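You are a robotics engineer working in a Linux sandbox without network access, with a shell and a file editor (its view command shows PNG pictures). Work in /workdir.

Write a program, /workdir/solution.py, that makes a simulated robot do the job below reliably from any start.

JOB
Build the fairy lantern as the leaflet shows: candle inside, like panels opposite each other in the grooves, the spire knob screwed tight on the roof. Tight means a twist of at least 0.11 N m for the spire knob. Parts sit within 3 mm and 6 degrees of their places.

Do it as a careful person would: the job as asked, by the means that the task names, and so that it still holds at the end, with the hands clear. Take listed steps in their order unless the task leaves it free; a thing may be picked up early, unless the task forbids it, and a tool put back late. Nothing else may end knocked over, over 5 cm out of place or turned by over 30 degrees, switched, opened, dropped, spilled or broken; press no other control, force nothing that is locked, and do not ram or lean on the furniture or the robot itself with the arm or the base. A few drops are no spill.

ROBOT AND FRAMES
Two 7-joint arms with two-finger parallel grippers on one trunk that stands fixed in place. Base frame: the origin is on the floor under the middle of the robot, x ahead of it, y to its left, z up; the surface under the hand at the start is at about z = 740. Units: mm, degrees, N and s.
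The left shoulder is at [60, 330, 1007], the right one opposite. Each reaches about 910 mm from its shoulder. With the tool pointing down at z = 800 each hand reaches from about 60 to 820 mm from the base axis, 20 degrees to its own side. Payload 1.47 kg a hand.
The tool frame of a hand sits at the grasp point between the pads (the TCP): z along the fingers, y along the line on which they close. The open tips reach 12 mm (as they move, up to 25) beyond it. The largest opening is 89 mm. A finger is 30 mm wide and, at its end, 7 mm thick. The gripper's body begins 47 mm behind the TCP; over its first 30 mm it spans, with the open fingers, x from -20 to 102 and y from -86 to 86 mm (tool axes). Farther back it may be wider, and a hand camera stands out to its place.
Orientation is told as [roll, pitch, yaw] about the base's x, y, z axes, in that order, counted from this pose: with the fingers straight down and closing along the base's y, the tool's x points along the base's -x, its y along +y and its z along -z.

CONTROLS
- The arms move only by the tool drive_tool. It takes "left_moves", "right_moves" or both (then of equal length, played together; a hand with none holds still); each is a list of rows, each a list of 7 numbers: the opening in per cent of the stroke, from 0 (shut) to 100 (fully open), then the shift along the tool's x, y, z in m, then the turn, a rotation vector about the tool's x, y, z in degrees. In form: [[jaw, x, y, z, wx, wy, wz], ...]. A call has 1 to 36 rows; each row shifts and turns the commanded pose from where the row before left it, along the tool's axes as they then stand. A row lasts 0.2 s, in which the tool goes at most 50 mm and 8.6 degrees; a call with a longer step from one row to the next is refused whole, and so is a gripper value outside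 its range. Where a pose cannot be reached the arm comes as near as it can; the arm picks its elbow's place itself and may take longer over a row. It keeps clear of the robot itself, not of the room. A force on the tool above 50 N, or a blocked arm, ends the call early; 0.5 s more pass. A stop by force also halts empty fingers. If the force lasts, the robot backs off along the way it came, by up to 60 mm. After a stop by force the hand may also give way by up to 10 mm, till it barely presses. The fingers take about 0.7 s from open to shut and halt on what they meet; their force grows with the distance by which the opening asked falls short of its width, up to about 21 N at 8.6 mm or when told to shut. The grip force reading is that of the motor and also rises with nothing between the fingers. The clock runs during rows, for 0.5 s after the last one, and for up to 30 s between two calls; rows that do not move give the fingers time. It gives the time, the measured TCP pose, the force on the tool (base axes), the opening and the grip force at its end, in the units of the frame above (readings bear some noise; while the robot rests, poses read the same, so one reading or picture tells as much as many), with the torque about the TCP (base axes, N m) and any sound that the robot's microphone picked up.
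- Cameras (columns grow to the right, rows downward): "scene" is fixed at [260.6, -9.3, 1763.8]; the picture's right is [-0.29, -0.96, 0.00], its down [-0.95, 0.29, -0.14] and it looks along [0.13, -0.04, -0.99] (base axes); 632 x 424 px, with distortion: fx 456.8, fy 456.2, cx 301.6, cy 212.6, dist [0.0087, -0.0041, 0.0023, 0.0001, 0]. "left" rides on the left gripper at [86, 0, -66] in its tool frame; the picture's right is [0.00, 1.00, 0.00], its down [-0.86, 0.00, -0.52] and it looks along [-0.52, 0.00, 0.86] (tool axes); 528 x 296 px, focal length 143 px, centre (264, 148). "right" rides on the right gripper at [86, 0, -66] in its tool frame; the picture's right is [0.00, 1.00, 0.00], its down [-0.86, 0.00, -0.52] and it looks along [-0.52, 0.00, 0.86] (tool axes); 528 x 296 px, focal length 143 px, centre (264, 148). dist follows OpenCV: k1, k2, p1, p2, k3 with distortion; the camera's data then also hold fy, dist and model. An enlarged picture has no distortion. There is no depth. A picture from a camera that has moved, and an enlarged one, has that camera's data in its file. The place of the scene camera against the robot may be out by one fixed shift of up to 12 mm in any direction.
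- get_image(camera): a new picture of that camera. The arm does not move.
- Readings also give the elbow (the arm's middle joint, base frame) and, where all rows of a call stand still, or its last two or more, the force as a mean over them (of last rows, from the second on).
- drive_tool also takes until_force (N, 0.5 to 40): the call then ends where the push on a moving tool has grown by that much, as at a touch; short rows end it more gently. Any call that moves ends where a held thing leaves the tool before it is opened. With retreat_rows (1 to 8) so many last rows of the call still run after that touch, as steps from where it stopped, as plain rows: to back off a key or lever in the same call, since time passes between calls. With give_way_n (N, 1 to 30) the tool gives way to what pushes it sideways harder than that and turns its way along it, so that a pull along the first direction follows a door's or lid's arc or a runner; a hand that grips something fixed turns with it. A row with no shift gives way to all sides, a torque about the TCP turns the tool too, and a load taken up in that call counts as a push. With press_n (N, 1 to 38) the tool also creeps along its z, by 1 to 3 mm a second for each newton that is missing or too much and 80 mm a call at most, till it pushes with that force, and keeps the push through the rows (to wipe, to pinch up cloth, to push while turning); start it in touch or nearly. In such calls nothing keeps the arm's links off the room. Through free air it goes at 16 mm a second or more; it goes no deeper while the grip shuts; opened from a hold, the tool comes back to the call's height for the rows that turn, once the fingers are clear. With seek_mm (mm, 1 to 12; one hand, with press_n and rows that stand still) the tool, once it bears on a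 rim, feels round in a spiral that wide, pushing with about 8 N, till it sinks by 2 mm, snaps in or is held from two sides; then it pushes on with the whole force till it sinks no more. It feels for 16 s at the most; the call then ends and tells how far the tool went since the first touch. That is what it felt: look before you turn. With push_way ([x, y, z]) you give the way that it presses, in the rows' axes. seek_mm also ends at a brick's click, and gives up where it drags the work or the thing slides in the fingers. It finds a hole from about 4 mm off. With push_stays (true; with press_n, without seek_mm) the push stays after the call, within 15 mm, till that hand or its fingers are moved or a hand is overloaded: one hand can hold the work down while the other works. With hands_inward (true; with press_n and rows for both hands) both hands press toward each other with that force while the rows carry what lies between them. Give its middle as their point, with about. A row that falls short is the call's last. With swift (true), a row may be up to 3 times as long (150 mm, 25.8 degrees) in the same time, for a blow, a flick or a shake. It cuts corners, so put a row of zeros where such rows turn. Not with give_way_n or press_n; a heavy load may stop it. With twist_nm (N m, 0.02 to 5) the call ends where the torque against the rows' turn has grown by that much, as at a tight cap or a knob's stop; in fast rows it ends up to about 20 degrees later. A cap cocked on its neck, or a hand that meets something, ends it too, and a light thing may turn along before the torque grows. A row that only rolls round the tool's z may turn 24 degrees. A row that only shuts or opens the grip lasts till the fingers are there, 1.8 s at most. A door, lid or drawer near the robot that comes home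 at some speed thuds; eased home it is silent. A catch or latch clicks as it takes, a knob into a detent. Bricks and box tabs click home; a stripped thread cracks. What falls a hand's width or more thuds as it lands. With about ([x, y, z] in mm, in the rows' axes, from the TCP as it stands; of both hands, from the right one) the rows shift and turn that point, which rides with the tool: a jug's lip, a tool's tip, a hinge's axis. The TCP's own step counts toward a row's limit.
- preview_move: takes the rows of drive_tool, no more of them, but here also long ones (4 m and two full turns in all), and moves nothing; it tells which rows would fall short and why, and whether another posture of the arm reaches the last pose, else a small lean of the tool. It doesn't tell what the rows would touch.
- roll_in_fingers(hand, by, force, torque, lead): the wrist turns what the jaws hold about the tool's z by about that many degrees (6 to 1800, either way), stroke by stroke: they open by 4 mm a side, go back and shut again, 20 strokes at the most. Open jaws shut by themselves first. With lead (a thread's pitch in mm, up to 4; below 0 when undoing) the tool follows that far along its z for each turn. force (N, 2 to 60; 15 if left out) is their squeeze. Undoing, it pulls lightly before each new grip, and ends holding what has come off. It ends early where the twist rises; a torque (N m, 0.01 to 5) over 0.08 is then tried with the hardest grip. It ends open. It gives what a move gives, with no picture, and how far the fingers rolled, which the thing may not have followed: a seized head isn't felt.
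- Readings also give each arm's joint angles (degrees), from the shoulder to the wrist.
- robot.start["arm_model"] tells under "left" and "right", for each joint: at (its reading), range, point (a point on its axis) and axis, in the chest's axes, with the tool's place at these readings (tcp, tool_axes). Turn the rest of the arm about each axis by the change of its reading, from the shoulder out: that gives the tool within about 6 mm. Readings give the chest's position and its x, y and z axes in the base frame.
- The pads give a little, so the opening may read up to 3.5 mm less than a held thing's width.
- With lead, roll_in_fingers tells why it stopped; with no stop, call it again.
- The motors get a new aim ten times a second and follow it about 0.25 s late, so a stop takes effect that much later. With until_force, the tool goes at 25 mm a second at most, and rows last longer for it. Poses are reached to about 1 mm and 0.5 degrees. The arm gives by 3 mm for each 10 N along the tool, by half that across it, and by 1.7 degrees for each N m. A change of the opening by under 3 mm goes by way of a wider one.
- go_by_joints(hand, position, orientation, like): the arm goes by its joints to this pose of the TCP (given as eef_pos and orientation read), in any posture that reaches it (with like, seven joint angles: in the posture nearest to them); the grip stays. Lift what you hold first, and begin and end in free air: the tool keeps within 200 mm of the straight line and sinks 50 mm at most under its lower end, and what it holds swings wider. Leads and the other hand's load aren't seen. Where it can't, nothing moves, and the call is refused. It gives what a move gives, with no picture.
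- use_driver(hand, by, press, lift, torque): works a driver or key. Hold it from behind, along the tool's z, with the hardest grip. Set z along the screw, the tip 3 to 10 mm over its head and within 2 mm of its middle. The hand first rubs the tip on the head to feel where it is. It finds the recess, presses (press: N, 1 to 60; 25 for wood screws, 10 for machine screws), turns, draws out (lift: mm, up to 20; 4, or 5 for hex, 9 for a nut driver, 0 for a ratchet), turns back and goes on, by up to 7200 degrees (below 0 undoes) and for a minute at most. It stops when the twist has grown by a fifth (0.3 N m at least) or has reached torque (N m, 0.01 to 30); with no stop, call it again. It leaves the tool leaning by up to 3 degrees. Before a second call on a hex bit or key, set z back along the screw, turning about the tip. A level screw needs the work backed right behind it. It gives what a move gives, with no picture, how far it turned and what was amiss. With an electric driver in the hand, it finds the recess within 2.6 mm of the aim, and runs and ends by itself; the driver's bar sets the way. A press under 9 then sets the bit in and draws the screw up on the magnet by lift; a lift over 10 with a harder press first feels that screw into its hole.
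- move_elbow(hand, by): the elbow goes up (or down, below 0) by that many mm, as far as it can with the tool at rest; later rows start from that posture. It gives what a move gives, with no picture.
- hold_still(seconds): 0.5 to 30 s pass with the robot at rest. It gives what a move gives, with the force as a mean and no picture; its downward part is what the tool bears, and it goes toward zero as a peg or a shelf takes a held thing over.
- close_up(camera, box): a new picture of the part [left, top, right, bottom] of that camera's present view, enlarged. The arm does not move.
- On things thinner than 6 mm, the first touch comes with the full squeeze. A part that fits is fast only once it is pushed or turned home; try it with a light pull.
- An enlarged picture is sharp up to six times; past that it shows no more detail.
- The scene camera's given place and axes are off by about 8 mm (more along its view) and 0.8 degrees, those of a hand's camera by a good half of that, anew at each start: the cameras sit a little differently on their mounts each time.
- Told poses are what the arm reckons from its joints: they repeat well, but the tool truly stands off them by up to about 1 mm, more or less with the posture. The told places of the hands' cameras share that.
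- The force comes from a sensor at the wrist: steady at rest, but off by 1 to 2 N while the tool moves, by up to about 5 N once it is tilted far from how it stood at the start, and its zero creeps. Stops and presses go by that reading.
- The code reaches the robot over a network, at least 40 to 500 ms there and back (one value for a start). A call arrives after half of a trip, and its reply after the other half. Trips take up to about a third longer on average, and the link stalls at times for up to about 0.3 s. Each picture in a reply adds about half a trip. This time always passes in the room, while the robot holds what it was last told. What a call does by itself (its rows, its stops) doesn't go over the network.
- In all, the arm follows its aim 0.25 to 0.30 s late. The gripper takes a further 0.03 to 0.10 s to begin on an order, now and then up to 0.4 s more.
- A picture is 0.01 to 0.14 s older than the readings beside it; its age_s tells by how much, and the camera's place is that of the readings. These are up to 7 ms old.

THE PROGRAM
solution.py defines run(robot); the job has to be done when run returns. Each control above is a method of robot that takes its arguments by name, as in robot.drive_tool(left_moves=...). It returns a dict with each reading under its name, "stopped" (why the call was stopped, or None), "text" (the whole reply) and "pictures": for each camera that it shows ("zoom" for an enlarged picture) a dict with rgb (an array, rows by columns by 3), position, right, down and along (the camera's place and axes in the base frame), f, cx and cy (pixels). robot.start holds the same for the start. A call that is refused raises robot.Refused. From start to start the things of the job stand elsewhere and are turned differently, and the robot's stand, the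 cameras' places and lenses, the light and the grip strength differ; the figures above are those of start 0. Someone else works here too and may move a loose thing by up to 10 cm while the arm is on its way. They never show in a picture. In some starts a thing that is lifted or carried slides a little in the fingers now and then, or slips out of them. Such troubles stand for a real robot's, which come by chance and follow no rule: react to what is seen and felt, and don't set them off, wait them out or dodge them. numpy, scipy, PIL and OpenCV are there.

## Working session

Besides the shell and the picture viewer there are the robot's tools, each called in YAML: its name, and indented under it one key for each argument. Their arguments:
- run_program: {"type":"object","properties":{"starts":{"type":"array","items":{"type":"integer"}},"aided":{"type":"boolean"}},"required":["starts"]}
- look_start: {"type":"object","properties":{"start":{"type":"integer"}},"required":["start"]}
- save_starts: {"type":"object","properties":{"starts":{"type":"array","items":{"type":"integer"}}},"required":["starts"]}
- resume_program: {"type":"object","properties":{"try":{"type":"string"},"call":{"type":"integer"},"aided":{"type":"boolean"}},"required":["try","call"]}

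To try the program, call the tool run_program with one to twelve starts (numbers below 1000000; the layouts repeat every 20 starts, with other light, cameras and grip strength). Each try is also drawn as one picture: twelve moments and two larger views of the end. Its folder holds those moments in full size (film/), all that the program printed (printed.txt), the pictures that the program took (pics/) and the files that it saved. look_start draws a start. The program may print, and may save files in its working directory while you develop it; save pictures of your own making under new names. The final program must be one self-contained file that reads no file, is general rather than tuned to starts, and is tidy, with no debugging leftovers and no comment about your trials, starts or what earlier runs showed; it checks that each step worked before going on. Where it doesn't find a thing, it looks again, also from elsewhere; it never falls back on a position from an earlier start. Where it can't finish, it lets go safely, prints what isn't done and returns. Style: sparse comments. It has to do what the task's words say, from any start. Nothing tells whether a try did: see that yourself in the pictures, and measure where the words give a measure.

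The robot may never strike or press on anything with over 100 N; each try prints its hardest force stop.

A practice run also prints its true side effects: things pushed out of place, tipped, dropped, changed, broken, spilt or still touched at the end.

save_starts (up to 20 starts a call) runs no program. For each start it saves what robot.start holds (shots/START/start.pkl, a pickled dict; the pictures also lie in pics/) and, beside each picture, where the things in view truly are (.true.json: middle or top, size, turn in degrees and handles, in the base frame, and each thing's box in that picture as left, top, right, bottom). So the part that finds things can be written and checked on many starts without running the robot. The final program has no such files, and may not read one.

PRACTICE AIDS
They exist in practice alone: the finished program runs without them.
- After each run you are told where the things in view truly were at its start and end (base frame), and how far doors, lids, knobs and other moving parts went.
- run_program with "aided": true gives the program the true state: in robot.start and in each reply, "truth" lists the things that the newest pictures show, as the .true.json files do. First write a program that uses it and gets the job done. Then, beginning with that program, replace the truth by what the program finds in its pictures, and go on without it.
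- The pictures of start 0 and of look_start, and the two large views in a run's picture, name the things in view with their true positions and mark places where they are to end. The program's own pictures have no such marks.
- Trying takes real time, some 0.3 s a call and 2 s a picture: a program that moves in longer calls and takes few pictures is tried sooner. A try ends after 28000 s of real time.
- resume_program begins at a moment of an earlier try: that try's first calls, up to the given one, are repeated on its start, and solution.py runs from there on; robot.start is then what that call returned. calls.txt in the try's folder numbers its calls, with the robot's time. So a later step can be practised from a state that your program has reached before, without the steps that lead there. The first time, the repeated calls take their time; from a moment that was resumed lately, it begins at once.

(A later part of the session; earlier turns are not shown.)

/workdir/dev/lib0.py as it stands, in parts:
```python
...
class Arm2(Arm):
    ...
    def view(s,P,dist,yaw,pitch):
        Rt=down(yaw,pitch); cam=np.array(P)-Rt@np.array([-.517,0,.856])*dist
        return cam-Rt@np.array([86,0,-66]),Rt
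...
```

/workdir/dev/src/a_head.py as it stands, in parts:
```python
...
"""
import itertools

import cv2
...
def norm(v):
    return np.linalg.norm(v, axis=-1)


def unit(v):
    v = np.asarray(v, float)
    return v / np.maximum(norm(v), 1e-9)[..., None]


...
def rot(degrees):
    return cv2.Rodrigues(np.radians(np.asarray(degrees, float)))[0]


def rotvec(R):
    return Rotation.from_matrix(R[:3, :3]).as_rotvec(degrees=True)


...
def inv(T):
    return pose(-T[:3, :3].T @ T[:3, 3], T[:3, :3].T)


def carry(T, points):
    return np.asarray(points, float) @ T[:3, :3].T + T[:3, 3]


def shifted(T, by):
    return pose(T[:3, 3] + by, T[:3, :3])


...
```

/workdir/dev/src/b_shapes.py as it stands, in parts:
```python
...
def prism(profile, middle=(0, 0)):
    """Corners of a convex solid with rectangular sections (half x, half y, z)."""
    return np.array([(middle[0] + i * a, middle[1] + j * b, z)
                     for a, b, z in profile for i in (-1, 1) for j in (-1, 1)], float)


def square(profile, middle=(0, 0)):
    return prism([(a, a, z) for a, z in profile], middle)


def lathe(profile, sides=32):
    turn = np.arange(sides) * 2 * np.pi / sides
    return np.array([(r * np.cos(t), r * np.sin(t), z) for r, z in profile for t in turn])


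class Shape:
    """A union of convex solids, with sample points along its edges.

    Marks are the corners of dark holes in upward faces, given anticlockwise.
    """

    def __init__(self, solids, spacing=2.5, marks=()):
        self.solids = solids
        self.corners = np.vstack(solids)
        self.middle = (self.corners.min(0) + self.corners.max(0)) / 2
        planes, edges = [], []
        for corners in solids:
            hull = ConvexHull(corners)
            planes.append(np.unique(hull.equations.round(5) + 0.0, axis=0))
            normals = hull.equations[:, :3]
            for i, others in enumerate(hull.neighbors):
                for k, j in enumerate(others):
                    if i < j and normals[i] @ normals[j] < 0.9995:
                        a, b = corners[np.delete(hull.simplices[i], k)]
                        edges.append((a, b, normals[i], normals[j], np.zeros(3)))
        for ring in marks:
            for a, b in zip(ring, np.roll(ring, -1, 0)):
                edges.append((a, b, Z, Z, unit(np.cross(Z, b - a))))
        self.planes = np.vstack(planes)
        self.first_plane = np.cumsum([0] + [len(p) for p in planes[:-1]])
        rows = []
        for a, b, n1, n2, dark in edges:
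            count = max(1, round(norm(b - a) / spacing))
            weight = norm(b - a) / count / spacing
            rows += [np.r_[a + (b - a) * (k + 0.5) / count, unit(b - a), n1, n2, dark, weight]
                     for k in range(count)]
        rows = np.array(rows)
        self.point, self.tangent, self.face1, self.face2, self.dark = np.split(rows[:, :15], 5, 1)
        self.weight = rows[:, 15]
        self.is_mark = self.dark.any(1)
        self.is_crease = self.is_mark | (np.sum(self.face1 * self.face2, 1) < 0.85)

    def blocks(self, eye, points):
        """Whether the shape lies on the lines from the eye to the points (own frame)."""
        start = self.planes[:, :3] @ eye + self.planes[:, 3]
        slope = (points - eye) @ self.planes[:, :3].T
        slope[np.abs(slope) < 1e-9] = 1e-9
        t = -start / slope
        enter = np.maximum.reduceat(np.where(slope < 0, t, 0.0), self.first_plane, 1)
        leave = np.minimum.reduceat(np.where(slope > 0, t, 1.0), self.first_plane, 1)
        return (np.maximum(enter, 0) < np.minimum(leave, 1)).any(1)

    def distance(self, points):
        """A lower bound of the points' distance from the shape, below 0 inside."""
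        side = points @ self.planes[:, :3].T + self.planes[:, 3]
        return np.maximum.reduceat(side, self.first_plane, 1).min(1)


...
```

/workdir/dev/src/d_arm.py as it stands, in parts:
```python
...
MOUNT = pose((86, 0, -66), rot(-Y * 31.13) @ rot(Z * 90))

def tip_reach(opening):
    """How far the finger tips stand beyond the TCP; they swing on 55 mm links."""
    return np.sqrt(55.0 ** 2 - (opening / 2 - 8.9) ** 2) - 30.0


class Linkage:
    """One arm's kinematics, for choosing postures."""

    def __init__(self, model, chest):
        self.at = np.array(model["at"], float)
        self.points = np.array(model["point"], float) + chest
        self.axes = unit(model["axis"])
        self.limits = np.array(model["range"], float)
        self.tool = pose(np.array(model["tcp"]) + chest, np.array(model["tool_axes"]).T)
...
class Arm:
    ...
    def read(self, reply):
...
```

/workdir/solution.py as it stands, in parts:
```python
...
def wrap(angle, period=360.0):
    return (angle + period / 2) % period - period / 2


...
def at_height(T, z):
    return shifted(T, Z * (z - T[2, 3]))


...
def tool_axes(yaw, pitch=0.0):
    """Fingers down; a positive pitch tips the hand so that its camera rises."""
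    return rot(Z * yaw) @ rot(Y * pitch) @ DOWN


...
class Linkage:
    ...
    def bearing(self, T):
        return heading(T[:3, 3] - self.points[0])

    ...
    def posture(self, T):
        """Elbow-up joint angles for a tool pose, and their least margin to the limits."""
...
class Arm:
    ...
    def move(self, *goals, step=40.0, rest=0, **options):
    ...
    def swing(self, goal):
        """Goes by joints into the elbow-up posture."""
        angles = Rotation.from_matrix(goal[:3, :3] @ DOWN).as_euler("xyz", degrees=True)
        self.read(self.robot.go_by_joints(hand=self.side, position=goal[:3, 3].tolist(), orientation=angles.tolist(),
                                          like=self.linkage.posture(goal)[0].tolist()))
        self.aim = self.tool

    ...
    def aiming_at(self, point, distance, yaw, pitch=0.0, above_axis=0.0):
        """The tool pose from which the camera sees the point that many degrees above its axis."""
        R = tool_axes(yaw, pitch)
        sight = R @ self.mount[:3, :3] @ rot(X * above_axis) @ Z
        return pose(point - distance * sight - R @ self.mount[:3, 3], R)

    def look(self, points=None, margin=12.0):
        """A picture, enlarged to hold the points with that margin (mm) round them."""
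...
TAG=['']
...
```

View /tmp/m1.png

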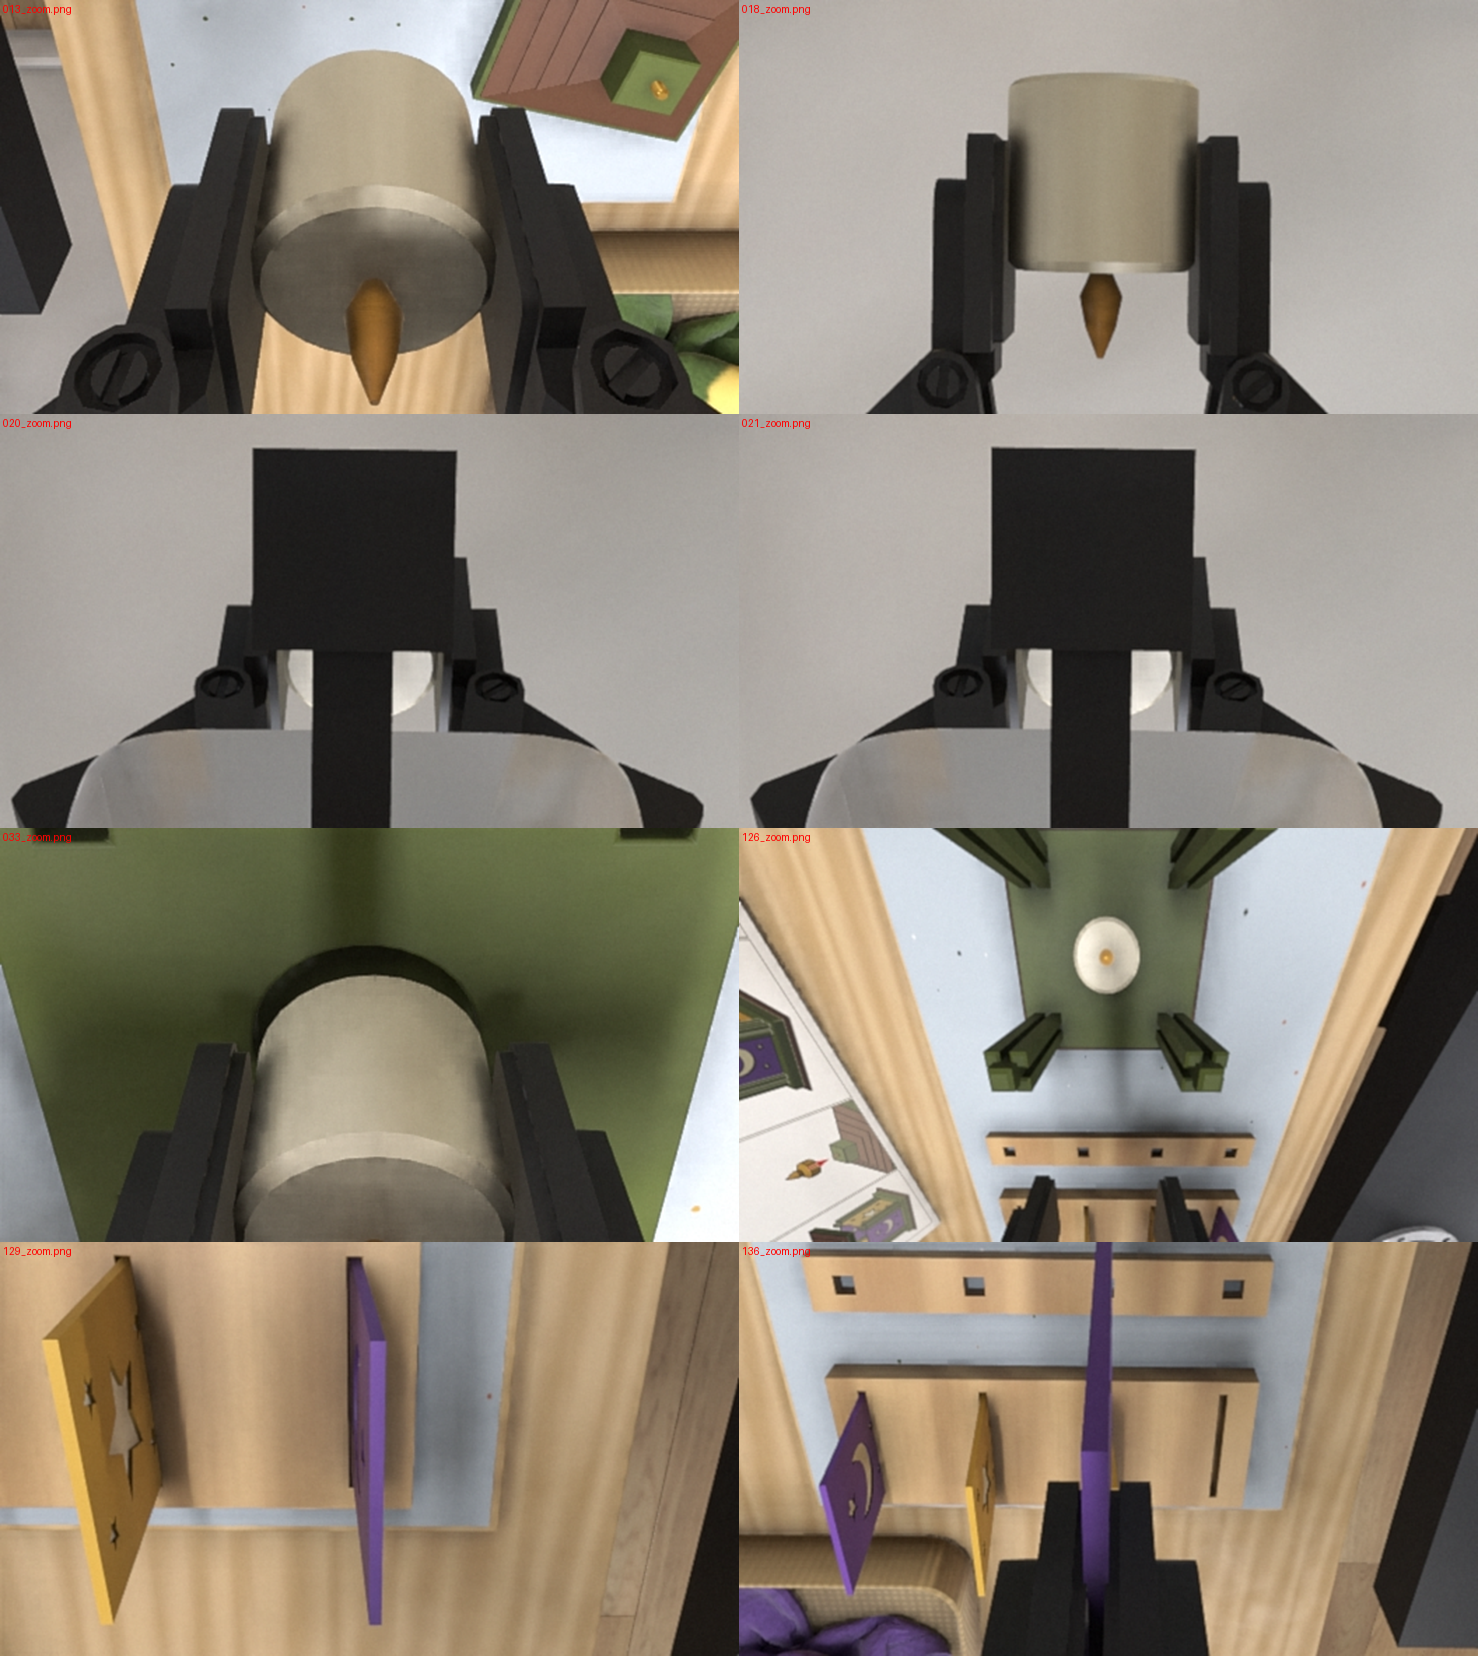

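```bash
cd /workdir; python3 - <<'E'
s=open('dev/src/b_shapes.py').read()
i=s.index('class Shape:')
new='''class Shape:
    """A union of convex solids, with sample points along its edges.

    Marks are the corners of dark holes in upward faces of the last solid, given anticlockwise.
    """

    def __init__(self, solids, spacing=2.5, marks=()):
        self.corners = np.vstack(solids)
        self.middle = (self.corners.min(0) + self.corners.max(0)) / 2
        self.radius = norm(self.corners - self.middle).max()
        planes, edges = [], []
        for number, corners in enumerate(solids):
            hull = ConvexHull(corners)
            planes.append(np.unique(hull.equations.round(5) + 0.0, axis=0))
            normals = hull.equations[:, :3]
            for i, others in enumerate(hull.neighbors):
                for k, j in enumerate(others):
                    if i < j and normals[i] @ normals[j] < 0.9995:
                        a, b = corners[np.delete(hull.simplices[i], k)]
                        edges.append((a, b, normals[i], normals[j], np.zeros(3), number))
        for ring in marks:
            for a, b in zip(ring, np.roll(ring, -1, 0)):
                edges.append((a, b, Z, Z, unit(np.cross(Z, b - a)), len(solids) - 1))
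        self.planes = np.vstack(planes)
        self.first_plane = np.cumsum([0] + [len(p) for p in planes[:-1]])
        rows = []
        for a, b, n1, n2, hole, number in edges:
            count = max(1, round(norm(b - a) / spacing))
            along = (np.arange(count)[:, None] + 0.5) / count
            shared = np.r_[unit(b - a), n1, n2, hole, norm(b - a) / count, number]
            rows.append(np.c_[a + (b - a) * along, np.tile(shared, (count, 1))])
        rows = np.vstack(rows)
        self.point, self.tangent, self.face1, self.face2, self.hole = np.split(rows[:, :15], 5, 1)
        self.length, self.solid = rows[:, 15], rows[:, 16].astype(int)
        self.is_mark = self.hole.any(1)
        self.is_crease = self.is_mark | (dot(self.face1, self.face2) < 0.85)
        self.outward = np.where(self.is_mark[:, None], self.hole, self.face1 + self.face2)

    def edges_from(self, eye):
        """For each sample: the sight line, the way across the edge, and how many of its faces show."""
        sight = unit(self.point - eye)
        across = unit(np.cross(self.tangent, sight))
        across *= np.sign(dot(across, self.outward))[..., None]
        return sight, across, (dot(sight, self.face1) < 0) * 1 + (dot(sight, self.face2) < 0)

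    def blocks(self, eye, points):
        """Whether the shape lies on the lines from the eye to the points (own frame)."""
        blocked = norm(np.cross(unit(points - eye), self.middle - eye)) < self.radius
        if blocked.any():
            start = self.planes[:, :3] @ eye + self.planes[:, 3]
            slope = (points[blocked] - eye) @ self.planes[:, :3].T + 1e-12
            t = -start / slope
            enter = np.maximum.reduceat(np.where(slope < 0, t, 0.0), self.first_plane, 1)
            leave = np.minimum.reduceat(np.where(slope > 0, t, 1.0), self.first_plane, 1)
            blocked[blocked] = (np.maximum(enter, 0) < np.minimum(leave, 1)).any(1)
        return blocked

    def distance(self, points):
        """A lower bound of the points' distance from the shape, below 0 inside."""
        side = points @ self.planes[:, :3].T + self.planes[:, 3]
        return np.maximum.reduceat(side, self.first_plane, 1).min(1)


class Kind(Shape):
    """A kind of part, given as coloured solids; symmetry is the turn about z that leaves it the same."""

    def __init__(self, name, symmetry, pieces, rough, **options):
        super().__init__([solid for _, solid in pieces], **options)
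        self.name, self.symmetry, self.height = name, symmetry, self.corners[:, 2].max()
        self.colours = tuple(sorted({colour for colour, _ in pieces}))
        self.rough = Shape([rough], spacing=self.radius / 3)


QUADRANTS = [(1, 1), (-1, 1), (-1, -1), (1, -1)]
POST_PITCH, TENON, RECESS_DEPTH, ROOF_TOP = 85.0, 10.0, 6.0, 60.0

BASE = Kind("base", 90, [("tile", square([(65, 0), (65, 6)])), ("green", square([(58.5, 6), (58.5, 20)]))],
            square([(63, 3), (59, 20)]),
            marks=[square([(5.45, 20)], np.multiply(q, POST_PITCH / 2))[[3, 1, 0, 2]] for q in QUADRANTS])
POST = Kind("post", 90, [("green", square([(3.4, 0), (5, 1.6), (5, 118.4), (3.4, 120)]))]
            + [("green", square([(2.35, 10), (3.35, 11), (3.35, 109), (2.35, 110)], np.multiply(q, 5.65)))
               for q in QUADRANTS], square([(9, 10), (9, 115)]), spacing=2.0)
PANEL = prism([(1.5, 34.3, 0), (1.5, 37.3, 3), (1.5, 37.3, 99)])
MOON, STAR = (Kind(name, 180, [(colour, PANEL)], prism([(1.5, 37, 12), (1.5, 37, 99)]), spacing=1.5)
              for name, colour in (("moon panel", "purple"), ("star panel", "amber")))
CANDLE = Kind("candle", 0, [("cream", lathe([(17.5, 0), (18.5, 1), (18.5, 35.5), (17, 37)])),
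                            ("amber", lathe([(2.2, 37), (4, 41.5), (2.8, 47), (0.5, 53)], 16))],
              lathe([(18.5, 0), (18.5, 37)], 8), spacing=1.5)
KNOB = Kind("spire knob", 0, [("amber", lathe([(11.7, 0), (13.2, 1.5), (13.2, 14), (6, 20)])),
                              ("amber", lathe([(3.5, 20), (6, 25), (0.7, 38)], 16))],
            lathe([(13.5, 0), (13.5, 14), (3, 30)], 8), spacing=1.2)
ROOF = Kind("roof", 90, [("green", square([(61, 0), (61, 14)])), ("tile", square([(58, 14), (15, 40)])),
                         ("green", square([(15, 40), (15, 59), (14, 60)])),
                         ("amber", lathe([(2.3, 60), (2.3, 68)], 12))], square([(61, 0), (61, 14), (15, 50)]))


def tip_reach(opening):
    """How far the finger tips stand beyond the TCP; they swing on 55 mm links."""
    return np.sqrt(55.0 ** 2 - (opening / 2 - 8.9) ** 2) - 30.0


@functools.lru_cache(None)
def fingers(opening):
    """Both fingers in the tool frame, for a whole number of mm."""
    tip, half = tip_reach(opening), opening / 2
    sections = ((15, 8, tip, 8, tip - 46), (10, 15, tip - 10, 15, tip - 46), (16, 22, tip - 36, 45, -75))
    return Shape([np.array([(i * a, side * (half + j * thick), z) for thick, z in ((t0, z0), (t1, z1))
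                            for i in (-1, 1) for j in (0, 1)])
                  for a, t0, z0, t1, z1 in sections for side in (-1, 1)], spacing=8)


HAND = Shape([prism([(22, 50, -47), (40, 55, -90), (50, 55, -150), (50, 55, -260)]),
              prism([(25, 24, -47), (25, 24, -110)], (85, 0))], spacing=15)
'''
open('dev/src/b_shapes.py','w').write(s[:i]+new)
s=open('dev/src/a_head.py').read()
s=s.replace("import itertools\n","import functools\nimport itertools\n").replace('''def unit(v):''','''def dot(a, b):
    return np.sum(a * b, axis=-1)


def unit(v):''')
open('dev/src/a_head.py','w').write(s)
s=open('dev/src/d_arm.py').read()
a=s.index('def tip_reach');b=s.index('class Linkage')
open('dev/src/d_arm.py','w').write(s[:a]+s[b:])
E
cat > dev/src/c_vision.py <<'E'


# ---------------------------------------------------------------- vision

# Middle and spread of log(red / green) and log(blue / green), with the board as neutral.
COLOURS = {
    "green": (-0.15, -0.68, 0.08, 0.20),
    "purple": (0.65, 0.80, 0.25, 0.30),
    "amber": (0.38, -1.10, 0.12, 0.35),
    "tile": (0.38, -0.22, 0.08, 0.09),
    "cream": (0.10, -0.21, 0.035, 0.07),
    "wood": (0.22, -0.39, 0.04, 0.09),
    "grey": (0.02, -0.02, 0.04, 0.06),
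}


def sample(image, pixels):
    flat = pixels.reshape(-1, 2).astype(np.float32)
    grid = np.resize(flat, (-(-len(flat) // 1024), 1024, 2))
    values = cv2.remap(image, grid, None, cv2.INTER_LINEAR, borderMode=cv2.BORDER_REPLICATE)
    return values.reshape(-1, *image.shape[2:])[:len(flat)].reshape(*pixels.shape[:-1], *image.shape[2:])


class View:
    """A hand camera's picture, placed by the tool's pose and the arm's present calibration."""

    def __init__(self, arm, picture):
        self.arm, self.tool, self.fingers = arm, arm.tool, fingers(round(arm.opening))
        self.f, self.centre = picture["f"], np.array([picture["cx"], picture["cy"]]) - 0.5
        self.rgb = cv2.GaussianBlur(picture["rgb"].astype(np.float32), (0, 0), 0.7)
        self.size = np.array(self.rgb.shape[1::-1])
        self.maps = {}

    @property
    def pose(self):
        return self.tool @ self.arm.mount

    def project(self, points):
        seen = carry(inv(self.pose), points)
        return seen[..., :2] / np.maximum(seen[..., 2:], 1) * self.f + self.centre

    def shows(self, points, others=()):
        """Whether the points are in the picture and hidden neither by the fingers nor by the others."""
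        pixels = self.project(points)
        clear = ((pixels > 3) & (pixels < self.size - 4)).all(-1)
        for shape, T in [(self.fingers, self.tool), *others]:
            clear[clear] = ~shape.blocks(carry(inv(T), self.pose[:3, 3]), carry(inv(T), points[clear]))
        return clear

    def chroma(self):
        logs = np.log(self.rgb * self.arm.balance.astype(np.float32) + 5)
        return logs[..., 0] - logs[..., 1], logs[..., 2] - logs[..., 1]

    def map(self, colours):
        """For each pixel, how likely it has one of the colours."""
        if colours not in self.maps:
            u, v = self.chroma()
            likes = {name: (1 + (((u - a) / da) ** 2 + ((v - b) / db) ** 2) / 6) ** -4
                     for name, (a, b, da, db) in COLOURS.items()}
            self.maps[colours] = sum(likes[name] for name in colours) / (sum(likes.values()) + 0.003)
        return self.maps[colours]


class Edges:
    """A part's expected edges in a view, with the picture's edges found across each of them."""

    def __init__(self, kind, T, view, spread, others, floor):
        eye = carry(inv(T), view.pose[:3, 3])
        sight, across, faces = kind.edges_from(eye)
        keep = (faces == 1) | ((faces == 2) & kind.is_crease & (kind.is_mark | (spread < 1.5)))
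        keep &= carry(T, kind.point)[:, 2] > floor
        near = kind.point + 0.1 * across - 0.6 * sight
        keep[keep] = ~kind.blocks(eye, near[keep])
        keep[keep] = view.shows(carry(T, near[keep]), others)
        point, across, sight = kind.point[keep], across[keep], sight[keep]
        self.view, self.point, self.across = view, carry(T, point), across @ T[:3, :3].T
        self.outer = ~kind.blocks(eye, point + across + 300 * sight) | kind.is_mark[keep]
        pixel = view.project(self.point)
        way = view.project(self.point + 0.1 * self.across) * 10 - pixel * 10
        scale = norm(way)[:, None]
        self.length = kind.length[keep] * norm(np.cross(kind.tangent[keep], sight))
        self.weight = self.length * np.where(self.outer, 1, 0.3) / (8 + 20 / scale[:, 0] ** 2)
        self.spread = np.maximum(spread, 0.7 / scale)
        step = np.maximum(self.spread / 3.5, 0.6 / scale)
        offsets = np.arange(-12, 13) * step

        def along(image, at):
            return sample(image, pixel[:, None] + at[..., None] * way[:, None])

        profile = along(view.rgb, offsets)
        slope = norm(profile[:, 2:] - profile[:, :-2])
        before, here, after = slope[:, :-2], slope[:, 1:-1], slope[:, 2:]
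        peak = (here > before) & (here >= after)
        self.offset = offsets[:, 2:-2] + step * peak * (after - before) / np.maximum(
            2 * (2 * here - before - after), 1e-6)
        contrast = here / (norm(profile[:, 2:-2]) + 40) * np.maximum(1, 1 / (step * scale))
        gap = np.maximum(1.2 * step, 2 / scale)
        inside = along(view.map(kind.colours), self.offset - gap)
        outside = along(view.map(kind.colours), self.offset + gap) * ~kind.is_mark[keep, None]
        self.merit = (peak * contrast ** 2 / (contrast ** 2 + 0.08 ** 2) * (0.03 + inside)
                      * (1 - 0.7 * outside * self.outer[:, None]))

    def match(self, moved):
        """How sure each sample is of an edge, and that edge's offset, once the samples have moved so far."""
        share = self.merit * np.exp(-0.5 * ((self.offset - moved[:, None]) / self.spread) ** 2)
        total = share.sum(1)
        return total / (total + 0.1), (share * self.offset).sum(1) / (total + 1e-9)

    def slopes(self, frame):
        """How the samples move across their edges with a shift and a turn along the frame's axes."""
        arm, across = carry(inv(frame), self.point), self.across @ frame[:3, :3]
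        return np.c_[across, np.radians(np.cross(arm, across))]


class Fit:
    """Fits a part's pose to the edges in some views.

    The pose may leave the guess by about `freedom` (mm and degrees, along the frame's axes). With
    `calibrate`, the camera's mount is fitted along. `score` is the share of the outline that was found,
    `seen` that outline's length.
    """

    def __init__(self, kind, guess, views, freedom, frame=None, others=(), floor=0.0, start=5.0, calibrate=False):
        frame = pose(carry(guess, kind.middle)) if frame is None else frame
        stiffness = np.r_[freedom, [4, 4, 4, 0.6, 0.6, 0.6] if calibrate else [1e-4] * 6] ** -2.0
        state = np.zeros(12)
        self.pose, mount = guess, views[0].arm.mount
        for spread in [*np.geomspace(start, 0.35, 2 + round(2 * np.log(start / 0.35)))]:
            found = [Edges(kind, self.pose, view, spread, others, floor) for view in views]
            slopes = [np.c_[e.slopes(shifted(frame, frame[:3, :3] @ state[:3])), -e.slopes(e.view.pose)]
                      for e in found]
            change = np.zeros(12)
            for _ in range(5):
                matrix, vector = np.diag(stiffness), -stiffness * state
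                for edges, J in zip(found, slopes):
                    sure, offset = edges.match(J @ change)
                    weighted = J.T * (sure * edges.weight / max(1, spread) ** 2)
                    matrix, vector = matrix + weighted @ J, vector + weighted @ offset
                change = np.linalg.solve(matrix, vector)
            state[3:6] = rotvec(rot(change[3:6]) @ rot(state[3:6])) - change[3:6]
            state += change
            self.pose = frame @ pose(state[:3], rot(state[3:6])) @ inv(frame) @ guess
            if calibrate:
                views[0].arm.mount = mount @ pose(state[6:9], rot(state[9:]))
        self.scores, self.seen = [], 0.0
        for edges, J in zip(found, slopes):
            edges.spread = np.maximum(edges.spread, 0.6)
            length = edges.length * edges.outer
            self.scores.append(edges.match(J @ change)[0] @ length / (length.sum() + 3))
            self.seen += length.sum()
        self.score = np.average(self.scores, weights=[e.length @ e.outer + 1e-6 for e in found])
        self.moved = state[:6]
E
cat > dev/off.py <<'E'
"""offline helpers"""
import pickle,sys,time,json,glob
for f in ('a_head','b_shapes','c_vision','d_arm'):
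    exec(compile(open(f'/workdir/dev/src/{f}.py').read(),f,'exec'))
np.set_printoptions(precision=2,suppress=True,linewidth=170)
class FA:
    def __init__(s,side): s.side=side; s.mount=MOUNT.copy(); s.balance=np.ones(3)
def load(path):
    d=pickle.load(open(path,'rb')); arms={k:FA(k) for k in('left','right')}; V=[]
    for v in d['views']:
        a=arms[v['side']]; a.tool=v['tool']; a.opening=v['opening']
        w=View(a,v['pic']); w.tag=v['tag']; w.side=v['side']; w.raw=v['pic']['rgb']; V.append(w)
    return d,arms,V
KINDS={'base':BASE,'post':POST,'moon':MOON,'star':STAR,'candle':CANDLE,'knob':KNOB,'roof':ROOF}
def tpose(t,kind):
    R=rot(Z*(t['yaw']+(90 if kind in(MOON,STAR) else 0)))
    return pose(np.array(t['centre'])-R@kind.middle,R)
def truths(d,name):
    out=[]
    for t in d['truth']:
        if name in t['name'] and not any(norm(np.subtract(t['centre'],o['centre']))<8 for o in out): out.append(t)
    return sorted(out,key=lambda t:t['centre'][0])
def overlay(view,items,s=2,crop=True,others=(),floor=0):
    im=cv2.resize(view.raw,None,fx=s,fy=s,interpolation=cv2.INTER_CUBIC); P=[]
    for kind,T in items:
        e=Edges(kind,T,view,0.6,others,floor); sure,_=e.match(np.zeros(len(e.point)))
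        for p,o,q in zip((view.project(e.point)+.5)*s-.5,e.outer,sure):
            c=((0,255,255) if o else (60,120,255)) if q>.5 else ((255,0,0) if o else (255,0,255))
            cv2.circle(im,(int(round(p[0]*16)),int(round(p[1]*16))),10,c,-1,cv2.LINE_AA,4); P.append(p)
    if crop and P:
        P=np.array(P); a=np.maximum(P.min(0)-25,0).astype(int); b=(P.max(0)+25).astype(int); im=im[a[1]:b[1],a[0]:b[0]]
    return im
def sheet(ims,out='/tmp/m1.png',width=1600):
    rows=[[]];x=0
    for i in ims:
        if x+i.shape[1]>width and rows[-1]: rows.append([]);x=0
        rows[-1].append(i);x+=i.shape[1]+2
    H=sum(max(i.shape[0] for i in r)+2 for r in rows); W=max(sum(i.shape[1]+2 for i in r) for r in rows)
    M=np.zeros((H,W,3),np.uint8);y=0
    for r in rows:
        x=0
        for i in r: M[y:y+i.shape[0],x:x+i.shape[1]]=i; x+=i.shape[1]+2
        y+=max(i.shape[0] for i in r)+2
    cv2.imwrite(out,M[...,::-1])
E
cat > /tmp/t2.py <<'E'
exec(open('/workdir/dev/off.py').read())
ims=[]
for s in (6,8):
    d,arms,V=load(f'runs/008_start{s}/data.pkl')
    T0=tpose(truths(d,'base')[0],BASE)
    for side,a in arms.items():
        cal=[v for v in V if v.side==side and v.tag=='cal']
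        t=time.time()
        F=Fit(BASE,T0,cal,[20,20,8,.3,.3,10],start=6,calibrate=True)
        m=inv(MOUNT)@a.mount
        print(s,side,F.pose[:3,3]-T0[:3,3],rotvec(F.pose@inv(T0)),'mount',m[:3,3],rotvec(m),np.array(F.scores),round(time.time()-t,2))
        if s==8: ims+=[overlay(v,[(BASE,F.pose)]) for v in cal[:3]]
sheet(ims,width=1800)
E
python3 /tmp/t2.py
```

```text
6 left [ 0.45 -0.19 -0.38] [-0.02 -0.11 -0.16] mount [-2.64  0.08 -7.05] [ 0.53 -0.17  0.46] [0.87 0.78 0.85 0.79 0.87 0.8 ] 0.29
6 right [ 0.02 -0.09 -0.13] [-0.06 -0.08  0.13] mount [-2.78  3.84  5.73] [ 0.68 -0.1   0.49] [0.86 0.78 0.87 0.77 0.86 0.76] 0.25
8 left [-0.17 -0.11 -0.16] [-0.05 -0.02 -0.4 ] mount [-4.09  1.46  5.13] [ 0.49 -0.31  0.15] [0.84 0.73 0.84 0.69 0.85 0.73] 0.24
8 right [ 0.29  0.09 -0.48] [-0.03 -0.06 -0.03] mount [-1.06  3.54 -0.27] [ 0.46 -0.01 -0.33] [0.71 0.63 0.71 0.55 0.72 0.56] 0.17
```

View /tmp/m1.png

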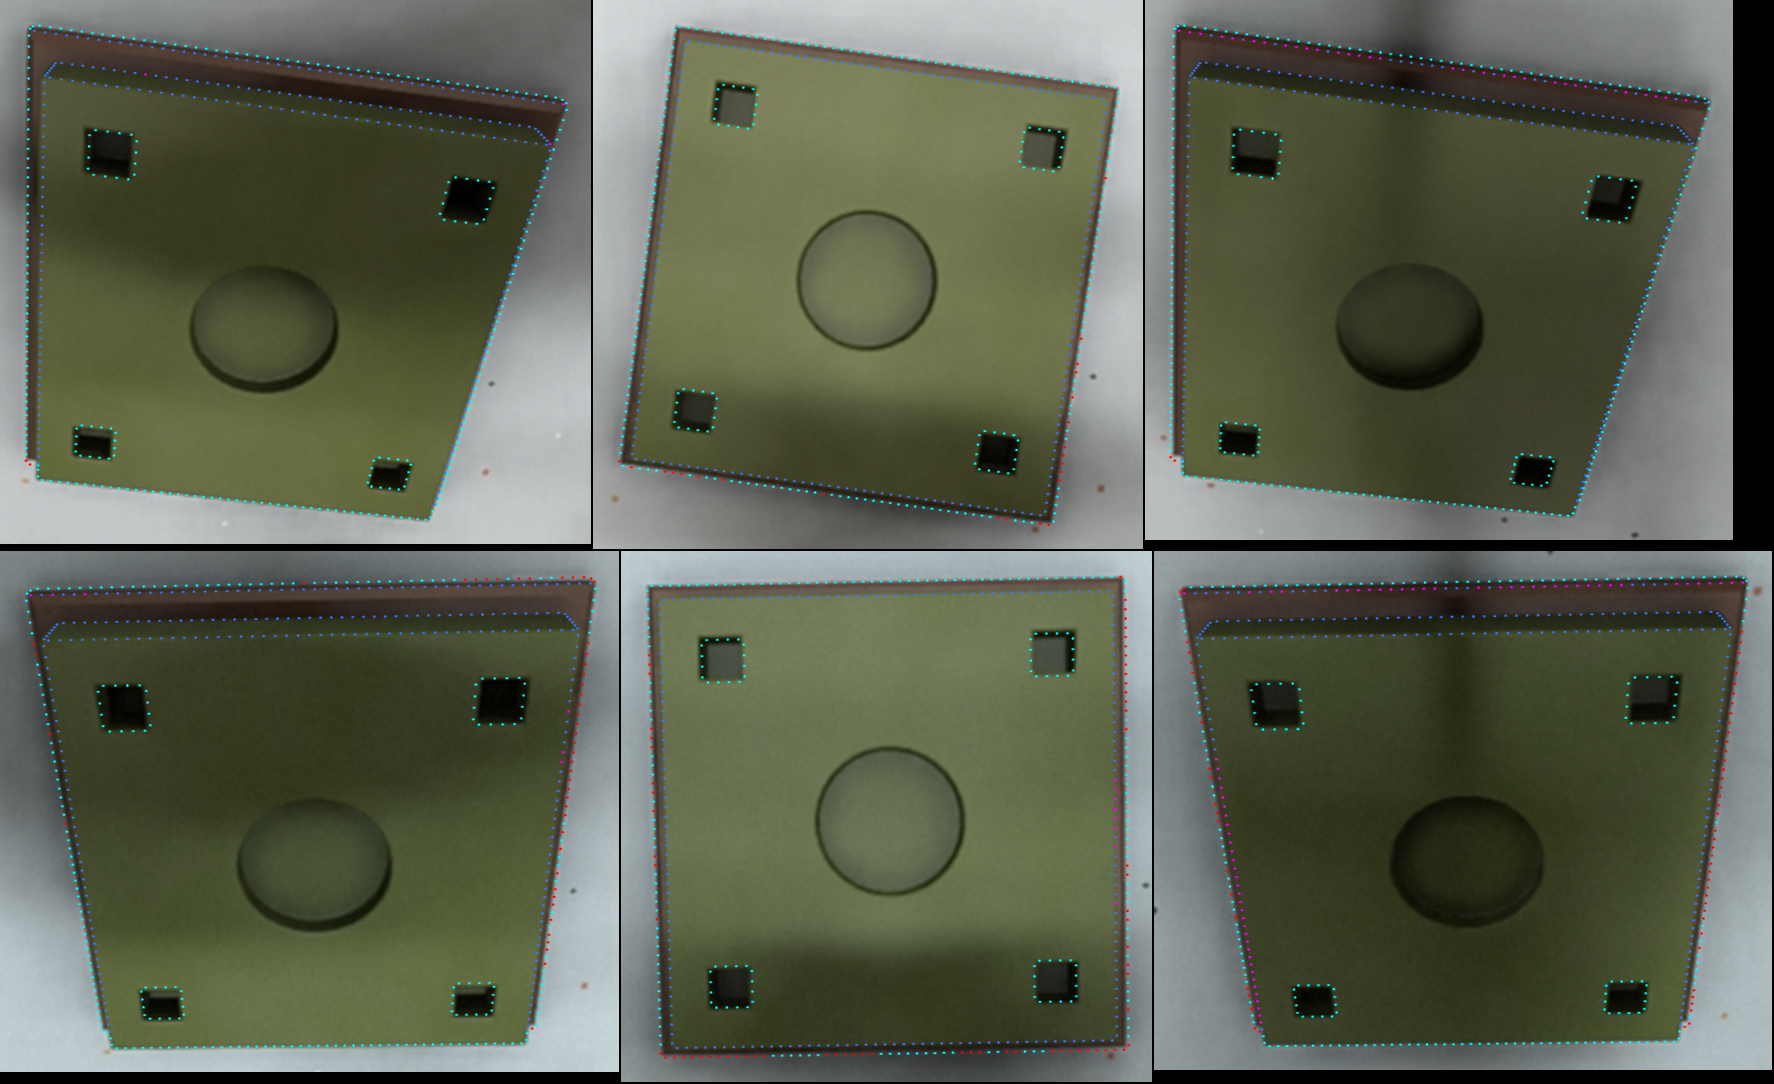

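```bash
cd /workdir; cat > /tmp/t3.py <<'E'
exec(open('/workdir/dev/off.py').read())
ims=[]
d,arms,V=load(f'runs/008_start6/data.pkl')
T0=tpose(truths(d,'base')[0],BASE)
for side,a in arms.items():
    cal=[v for v in V if v.side==side and v.tag=='cal']
    F=Fit(BASE,T0,cal,[20,20,8,.3,.3,10],start=6,calibrate=True)
    for v in cal[:2]:
        im=overlay(v,[(BASE,F.pose)],s=7)
        ims.append(np.clip((im[:380,:420]/255.)**.7*255,0,255).astype(np.uint8))
        e=Edges(BASE,F.pose,v,0.8,(),0); sure,off=e.match(np.zeros(len(e.point)))
        p=carry(inv(F.pose),e.point); key=np.c_[np.abs(p[:,:2]).max(1).round(),p[:,2].round(),e.outer]
        key[key[:,0]<50,0]=0
        print(side,[(tuple(k.astype(int).tolist()),round(float(np.average(off[m],weights=sure[m]+1e-9)),2)) for k in np.unique(key,axis=0) for m in [(key==k).all(1)] if m.sum()>10])
sheet(ims,width=1800)
E
python3 /tmp/t3.py
```

```text
left [((0, 20, 1), 0.0), ((58, 6, 0), 0.27), ((58, 20, 0), 0.31), ((58, 20, 1), -0.01), ((59, 6, 0), 0.21), ((59, 20, 0), 0.37), ((65, 0, 1), -0.25), ((65, 6, 0), 0.48), ((65, 6, 1), -0.3)]
left [((0, 20, 1), -0.01), ((58, 20, 0), 0.1), ((59, 20, 0), 0.25), ((65, 6, 1), -0.31)]
right [((0, 20, 1), 0.07), ((58, 6, 0), 0.06), ((58, 20, 0), 0.32), ((59, 20, 0), 0.55), ((59, 20, 1), 0.21), ((65, 0, 1), -0.44), ((65, 6, 0), 0.34), ((65, 6, 1), -0.29)]
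right [((0, 20, 1), -0.02), ((58, 20, 0), 0.07), ((59, 20, 0), 0.42), ((65, 6, 1), -0.39)]
```

View /tmp/m1.png

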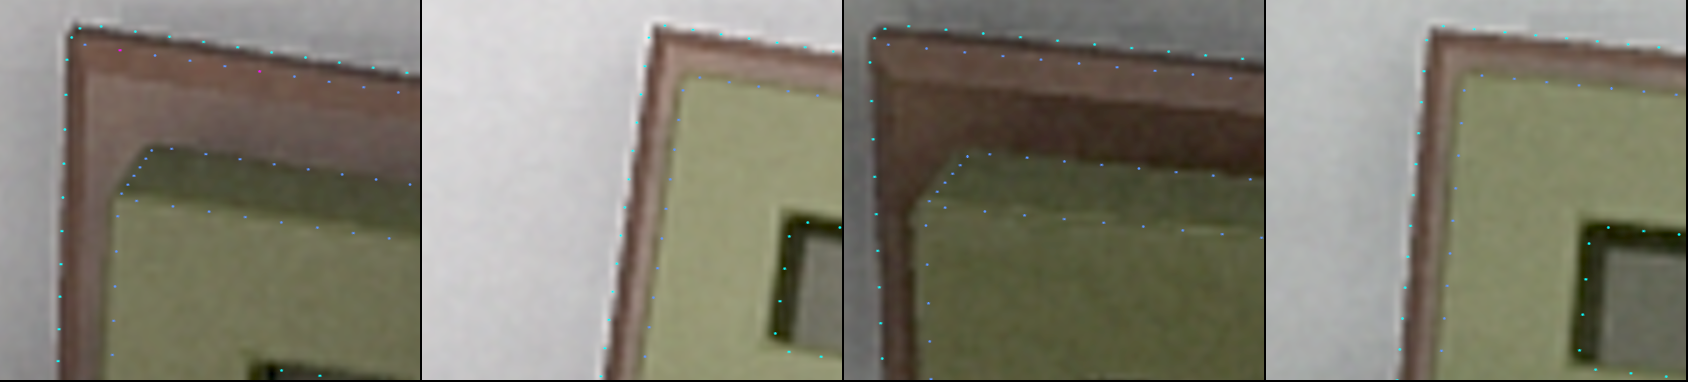

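```bash
cd /workdir; cat > /tmp/t3.py <<'E'
exec(open('/workdir/dev/off.py').read())
from scipy.optimize import minimize
sets=[]
for s in (6,8):
    d,arms,V=load(f'runs/008_start{s}/data.pkl')
    T0=tpose(truths(d,'base')[0],BASE)
    for side,a in arms.items(): sets.append((a,T0,[v for v in V if v.side==side and v.tag=='cal']))
def mk(p):
    return Kind("base", 90, [("tile", square([(p[0], 0),(p[0],p[1]), (p[2], p[3])])), ("green", square([(p[4], p[3]), (p[5], 20)]))],
            square([(63, 3), (59, 20)]),
            marks=[square([(p[6], 20)], np.multiply(q, POST_PITCH / 2))[[3, 1, 0, 2]] for q in QUADRANTS])
def ev(p,show=False):
    K=mk(p); R={}
    for a,T0,cal in sets:
        a.mount=MOUNT.copy()
        F=Fit(K,T0,cal,[20,20,8,.3,.3,10],start=6,calibrate=True)
        m=inv(MOUNT)@a.mount
        print('  ',F.pose[:3,3]-T0[:3,3],'mount',m[:3,3],rotvec(m),round(F.score,3))
        for v in cal:
            e=Edges(K,F.pose,v,0.8,(),0); sure,off=e.match(np.zeros(len(e.point)))
            q=carry(inv(F.pose),e.point); key=np.c_[(np.abs(q[:,:2]).max(1)+.01).round(),(q[:,2]+.01).round(),e.outer]
            key[key[:,0]<50,0]=0
            for k,o,s in zip(key.astype(int).tolist(),off,sure): R.setdefault(tuple(k),[]).append((o,s))
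    print(p,[(k,round(float(np.average(np.array(r)[:,0],weights=np.array(r)[:,1]+1e-9)),2),round(float(np.mean(np.array(r)[:,1])),2)) for k,r in sorted(R.items()) if len(r)>150])
for p in ([65,.5,63,6,59,59,5.45],[65,3,63,6,59,59,5.45],[65,4,63,6,59,59,5.45]): ev(p)
E
python3 /tmp/t3.py
```

```text
   [ 0.44 -0.21  0.26] mount [-3.09 -4.01 -6.32] [-0.45  0.04  0.04] 0.835
   [ 0.1  -0.08  0.33] mount [-3.66 -0.94  6.72] [-0.5   0.23  0.24] 0.851
   [-0.14 -0.11  0.39] mount [-4.9  -1.97  5.69] [-0.39  0.   -0.14] 0.805
   [ 0.27  0.11 -0.63] mount [-2.45  2.41 -1.31] [ 0.19  0.29 -0.17] 0.735
[65, 0.5, 63, 6, 59, 59, 5.45] [((0, 20, 1), 0.02, 0.87), ((59, 6, 0), -0.15, 0.86), ((59, 20, 0), -0.11, 0.85), ((59, 20, 1), 0.03, 0.85), ((63, 6, 0), 0.16, 0.8), ((63, 6, 1), 0.16, 0.78), ((65, 0, 1), -0.27, 0.85), ((65, 1, 1), -0.09, 0.82)]
   [ 0.47 -0.21 -0.55] mount [-1.69 -2.83 -5.62] [-0.09 -0.36  0.23] 0.841
   [ 0.   -0.08 -0.25] mount [-2.18  0.17  7.1 ] [-0.15 -0.21  0.35] 0.839
   [-0.14 -0.12 -0.53] mount [-3.24 -1.34  6.4 ] [-0.12 -0.47 -0.05] 0.802
   [ 0.37  0.17 -0.53] mount [-1.76  0.91  0.12] [-0.14  0.16  0.04] 0.704
[65, 3, 63, 6, 59, 59, 5.45] [((0, 20, 1), -0.01, 0.89), ((59, 6, 0), -0.25, 0.85), ((59, 20, 0), -0.23, 0.85), ((59, 20, 1), -0.23, 0.89), ((63, 6, 0), -0.04, 0.78), ((65, 0, 1), -0.34, 0.85), ((65, 3, 0), 0.14, 0.86), ((65, 3, 1), -0.16, 0.78)]
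   [ 0.46 -0.21 -0.53] mount [-1.97 -2.4  -6.16] [-0.   -0.31  0.21] 0.843
   [ 0.05 -0.08 -0.4 ] mount [-2.54  0.78  6.8 ] [ 0.   -0.14  0.29] 0.837
   [-0.15 -0.12 -0.54] mount [-3.56 -0.9   5.97] [-0.02 -0.41 -0.11] 0.803
   [ 0.29  0.12 -0.6 ] mount [-2.1   1.04  0.07] [-0.1   0.23 -0.29] 0.698
[65, 4, 63, 6, 59, 59, 5.45] [((0, 20, 1), -0.0, 0.89), ((59, 6, 0), -0.22, 0.86), ((59, 20, 0), -0.19, 0.86), ((59, 20, 1), -0.17, 0.89), ((63, 6, 0), -0.1, 0.78), ((65, 0, 1), -0.29, 0.85), ((65, 4, 0), 0.31, 0.85), ((65, 4, 1), -0.19, 0.77)]
```

```bash
cd /workdir; python3 - <<'E'
s=open('dev/src/b_shapes.py').read()
s=s.replace('''[("tile", square([(65, 0), (65, 6)])), ("green", square([(58.5, 6), (58.5, 20)]))]''','''[("tile", square([(65, 0), (65, 2), (63, 6)])), ("green", square([(59, 6), (59, 20)]))]''')
open('dev/src/b_shapes.py','w').write(s)
E
cat >> dev/src/c_vision.py <<'E'


def search(kind, views, rests, region):
    """Likely poses of a part, best first, by the contrast of its colours across its rough outline.

    Each rest is a pose that the part may have, wherever it is in the region (x0, x1, y0, y1).
    """
    step = np.clip(kind.rough.radius / 8, 3.5, 8)
    grid = np.mgrid[region[0]:region[1]:step, region[2]:region[3]:step].reshape(2, -1).T
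    maps = [view.map(kind.colours) for view in views]
    nearby = [cv2.dilate(cv2.blur(m, (3, 3)), np.ones((7, 7))) for m in maps]
    ranked = []
    for rest in rests:
        middles = np.c_[grid, np.full(len(grid), carry(rest, kind.rough.middle)[2])]
        shown = np.array([view.shows(middles) for view in views])
        hits = np.array([sample(m, view.project(middles)) for m, view in zip(nearby, views)])
        likely = (hits * shown).sum(0) > 0.45 * shown.sum(0)
        origins, shown = middles[likely] - rest[:3, :3] @ kind.rough.middle, shown[:, likely]
        total = np.zeros(len(origins))
        for view, colour, here in zip(views, maps, shown):
            if here.any():
                eyes = (view.pose[:3, 3] - origins[here]) @ rest[:3, :3]
                sight, across, faces = kind.rough.edges_from(eyes[:, None])
                length = (faces == 1) * kind.rough.length * np.sqrt(1.001 - dot(sight, kind.rough.tangent) ** 2)
                which, edge = np.nonzero(length)
                point = origins[here][which] + kind.rough.point[edge] @ rest[:3, :3].T
                gap = 0.8 * step * across[which, edge] @ rest[:3, :3].T
                contrast = sample(colour, view.project(point - gap)) - sample(colour, view.project(point + gap))
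                total[here] += np.bincount(which, contrast * length[which, edge]) / length.sum(1)
        total /= shown.sum(0) + 0.5
        ranked += [(total[i], pose(origins[i], rest[:3, :3])) for i in np.argsort(-total)[:150] if total[i] > 0.08]
    return apart(sorted(ranked, key=lambda entry: -entry[0]), kind, 22)


def apart(ranked, kind, distance):
    """The (score, pose) pairs that are not within that distance of an earlier one."""
    kept = []
    for score, T in ranked:
        if all(norm(carry(T, kind.middle) - carry(other, kind.middle)) > distance for _, other in kept):
            kept.append((score, T))
    return kept
E
cat > dev/build.py <<'E'
import sys
parts=sys.argv[1:]
src=''.join(open(f'/workdir/dev/src/{p}.py').read() for p in parts)
open('/workdir/solution.py','w').write(src)
compile(src,'solution.py','exec'); print(len(src.splitlines()),'lines')
E
cat > dev/src/z_data.py <<'E'

import pickle
DATA=[];TAG=['']
_vi=View.__init__
def _init(s,arm,pic):
    _vi(s,arm,pic); DATA.append(dict(side=arm.side,tool=arm.tool,pic=pic,opening=arm.opening,tag=TAG[0],joints=arm.joints))
View.__init__=_init
def run(robot):
    np.set_printoptions(precision=0,suppress=True)
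    L,R=Arm(robot,'left'),Arm(robot,'right')
    T={}
    def upd(d):
        for t in d.get('truth',[]):
            if 'centre' in t: T[(t['name'],tuple(t['centre']))]=t
    upd(robot.start)
    get=lambda n:[t for k,t in T.items() if n in k[0]]
    park={L:pose((330,520,1100),tool_axes(90)),R:pose((330,-520,1100),tool_axes(-90))}
    worst={L:0,R:0}
    def go(a,*g):
        a.move(*g,rest=3)
        e=norm(a.tool[:3,3]-g[-1][:3,3]); dj=a.joints-a.linkage.posture(g[-1])[0]
        worst[a]=np.maximum(worst[a],np.abs(dj))
        if e>2: print('missed',a.side,TAG[0],g[-1][:3,3],round(e),a.joints); a.aim=a.tool
    for a in (L,R):
        a.move(at_height(a.tool,1100)); a.swing(park[a])
    TAG[0]='survey'
    for a in (L,R):
        sg=1 if a is L else -1
        for x,y in (((520,400),(340,240),(520,80)) if a is L else ((340,400),(520,240),(340,80))):
            go(a,a.aiming_at(np.array([x,sg*y,750.]),420,sg*90,30))
            a.look(prism([(330,200,750)],(450,sg*y)),0)
        upd(robot.get_image(camera=a.side))
        if a is L: a.move(park[a])
    B=np.array(get('lantern base')[0]['centre'])+[0,0,10]
    for a in (R,L):
        sg=1 if a is L else -1
        TAG[0]='cal'
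        bear=a.linkage.bearing(pose(B))
        for turn,pitch,dist in ((40,0,400),(40,30,240),(130,0,175),(220,30,240),(220,0,400),(310,0,175)):
            go(a,a.aiming_at(B,dist,bear+sg*turn,pitch))
            a.look(BASE.corners+B-[0,0,20],15)
        go(a,at_height(a.tool,1000))
        for name in ('candle','roof','knob','post','moon','star'):
            TAG[0]=name
            t=sorted(get(name),key=lambda t:t['centre'][0])[0 if name!='star' else -1]; P=np.array(t['centre']); bear=a.linkage.bearing(pose(P))
            if (P[1]>B[1]+40)!=(a is L): continue
            opts=[]
            for yaw in range(0,360,15):
                g=a.aiming_at(P,270,yaw)
                opts.append((max(0,35-a.linkage.posture(g)[1])*5+.1*norm((g@a.mount)[:2,3]-B[:2]),yaw,g))
            opts.sort(key=lambda o:o[0]); o1=opts[0]; o2=[o for o in opts if abs(wrap(o[1]-o1[1]))>=75][0]
            for o in (o1,o2):
                go(a,at_height(a.tool,1000),at_height(o[2],1000),o[2])
                r=max(t['size'])*.55
                a.look(P+prism([(r,r,0)]),25)
        go(a,at_height(a.tool,1100),park[a])
    print(worst[L],worst[R])
    if robot.start['left_eef_pos'][0]<0 or len(DATA)>0:
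        r=robot.preview_move(left_moves=[[100,0,0,.05,0,0,0],[100,0,0.9,.0,0,0,0]])
        pickle.dump(r,open('preview.pkl','wb'))
    pickle.dump(dict(views=DATA,truth=list(T.values()),start={k:v for k,v in robot.start.items() if k!='pictures'}),open('data.pkl','wb'))
E
python3 dev/build.py a_head b_shapes c_vision d_arm z_data
```

```text
622 lines
```

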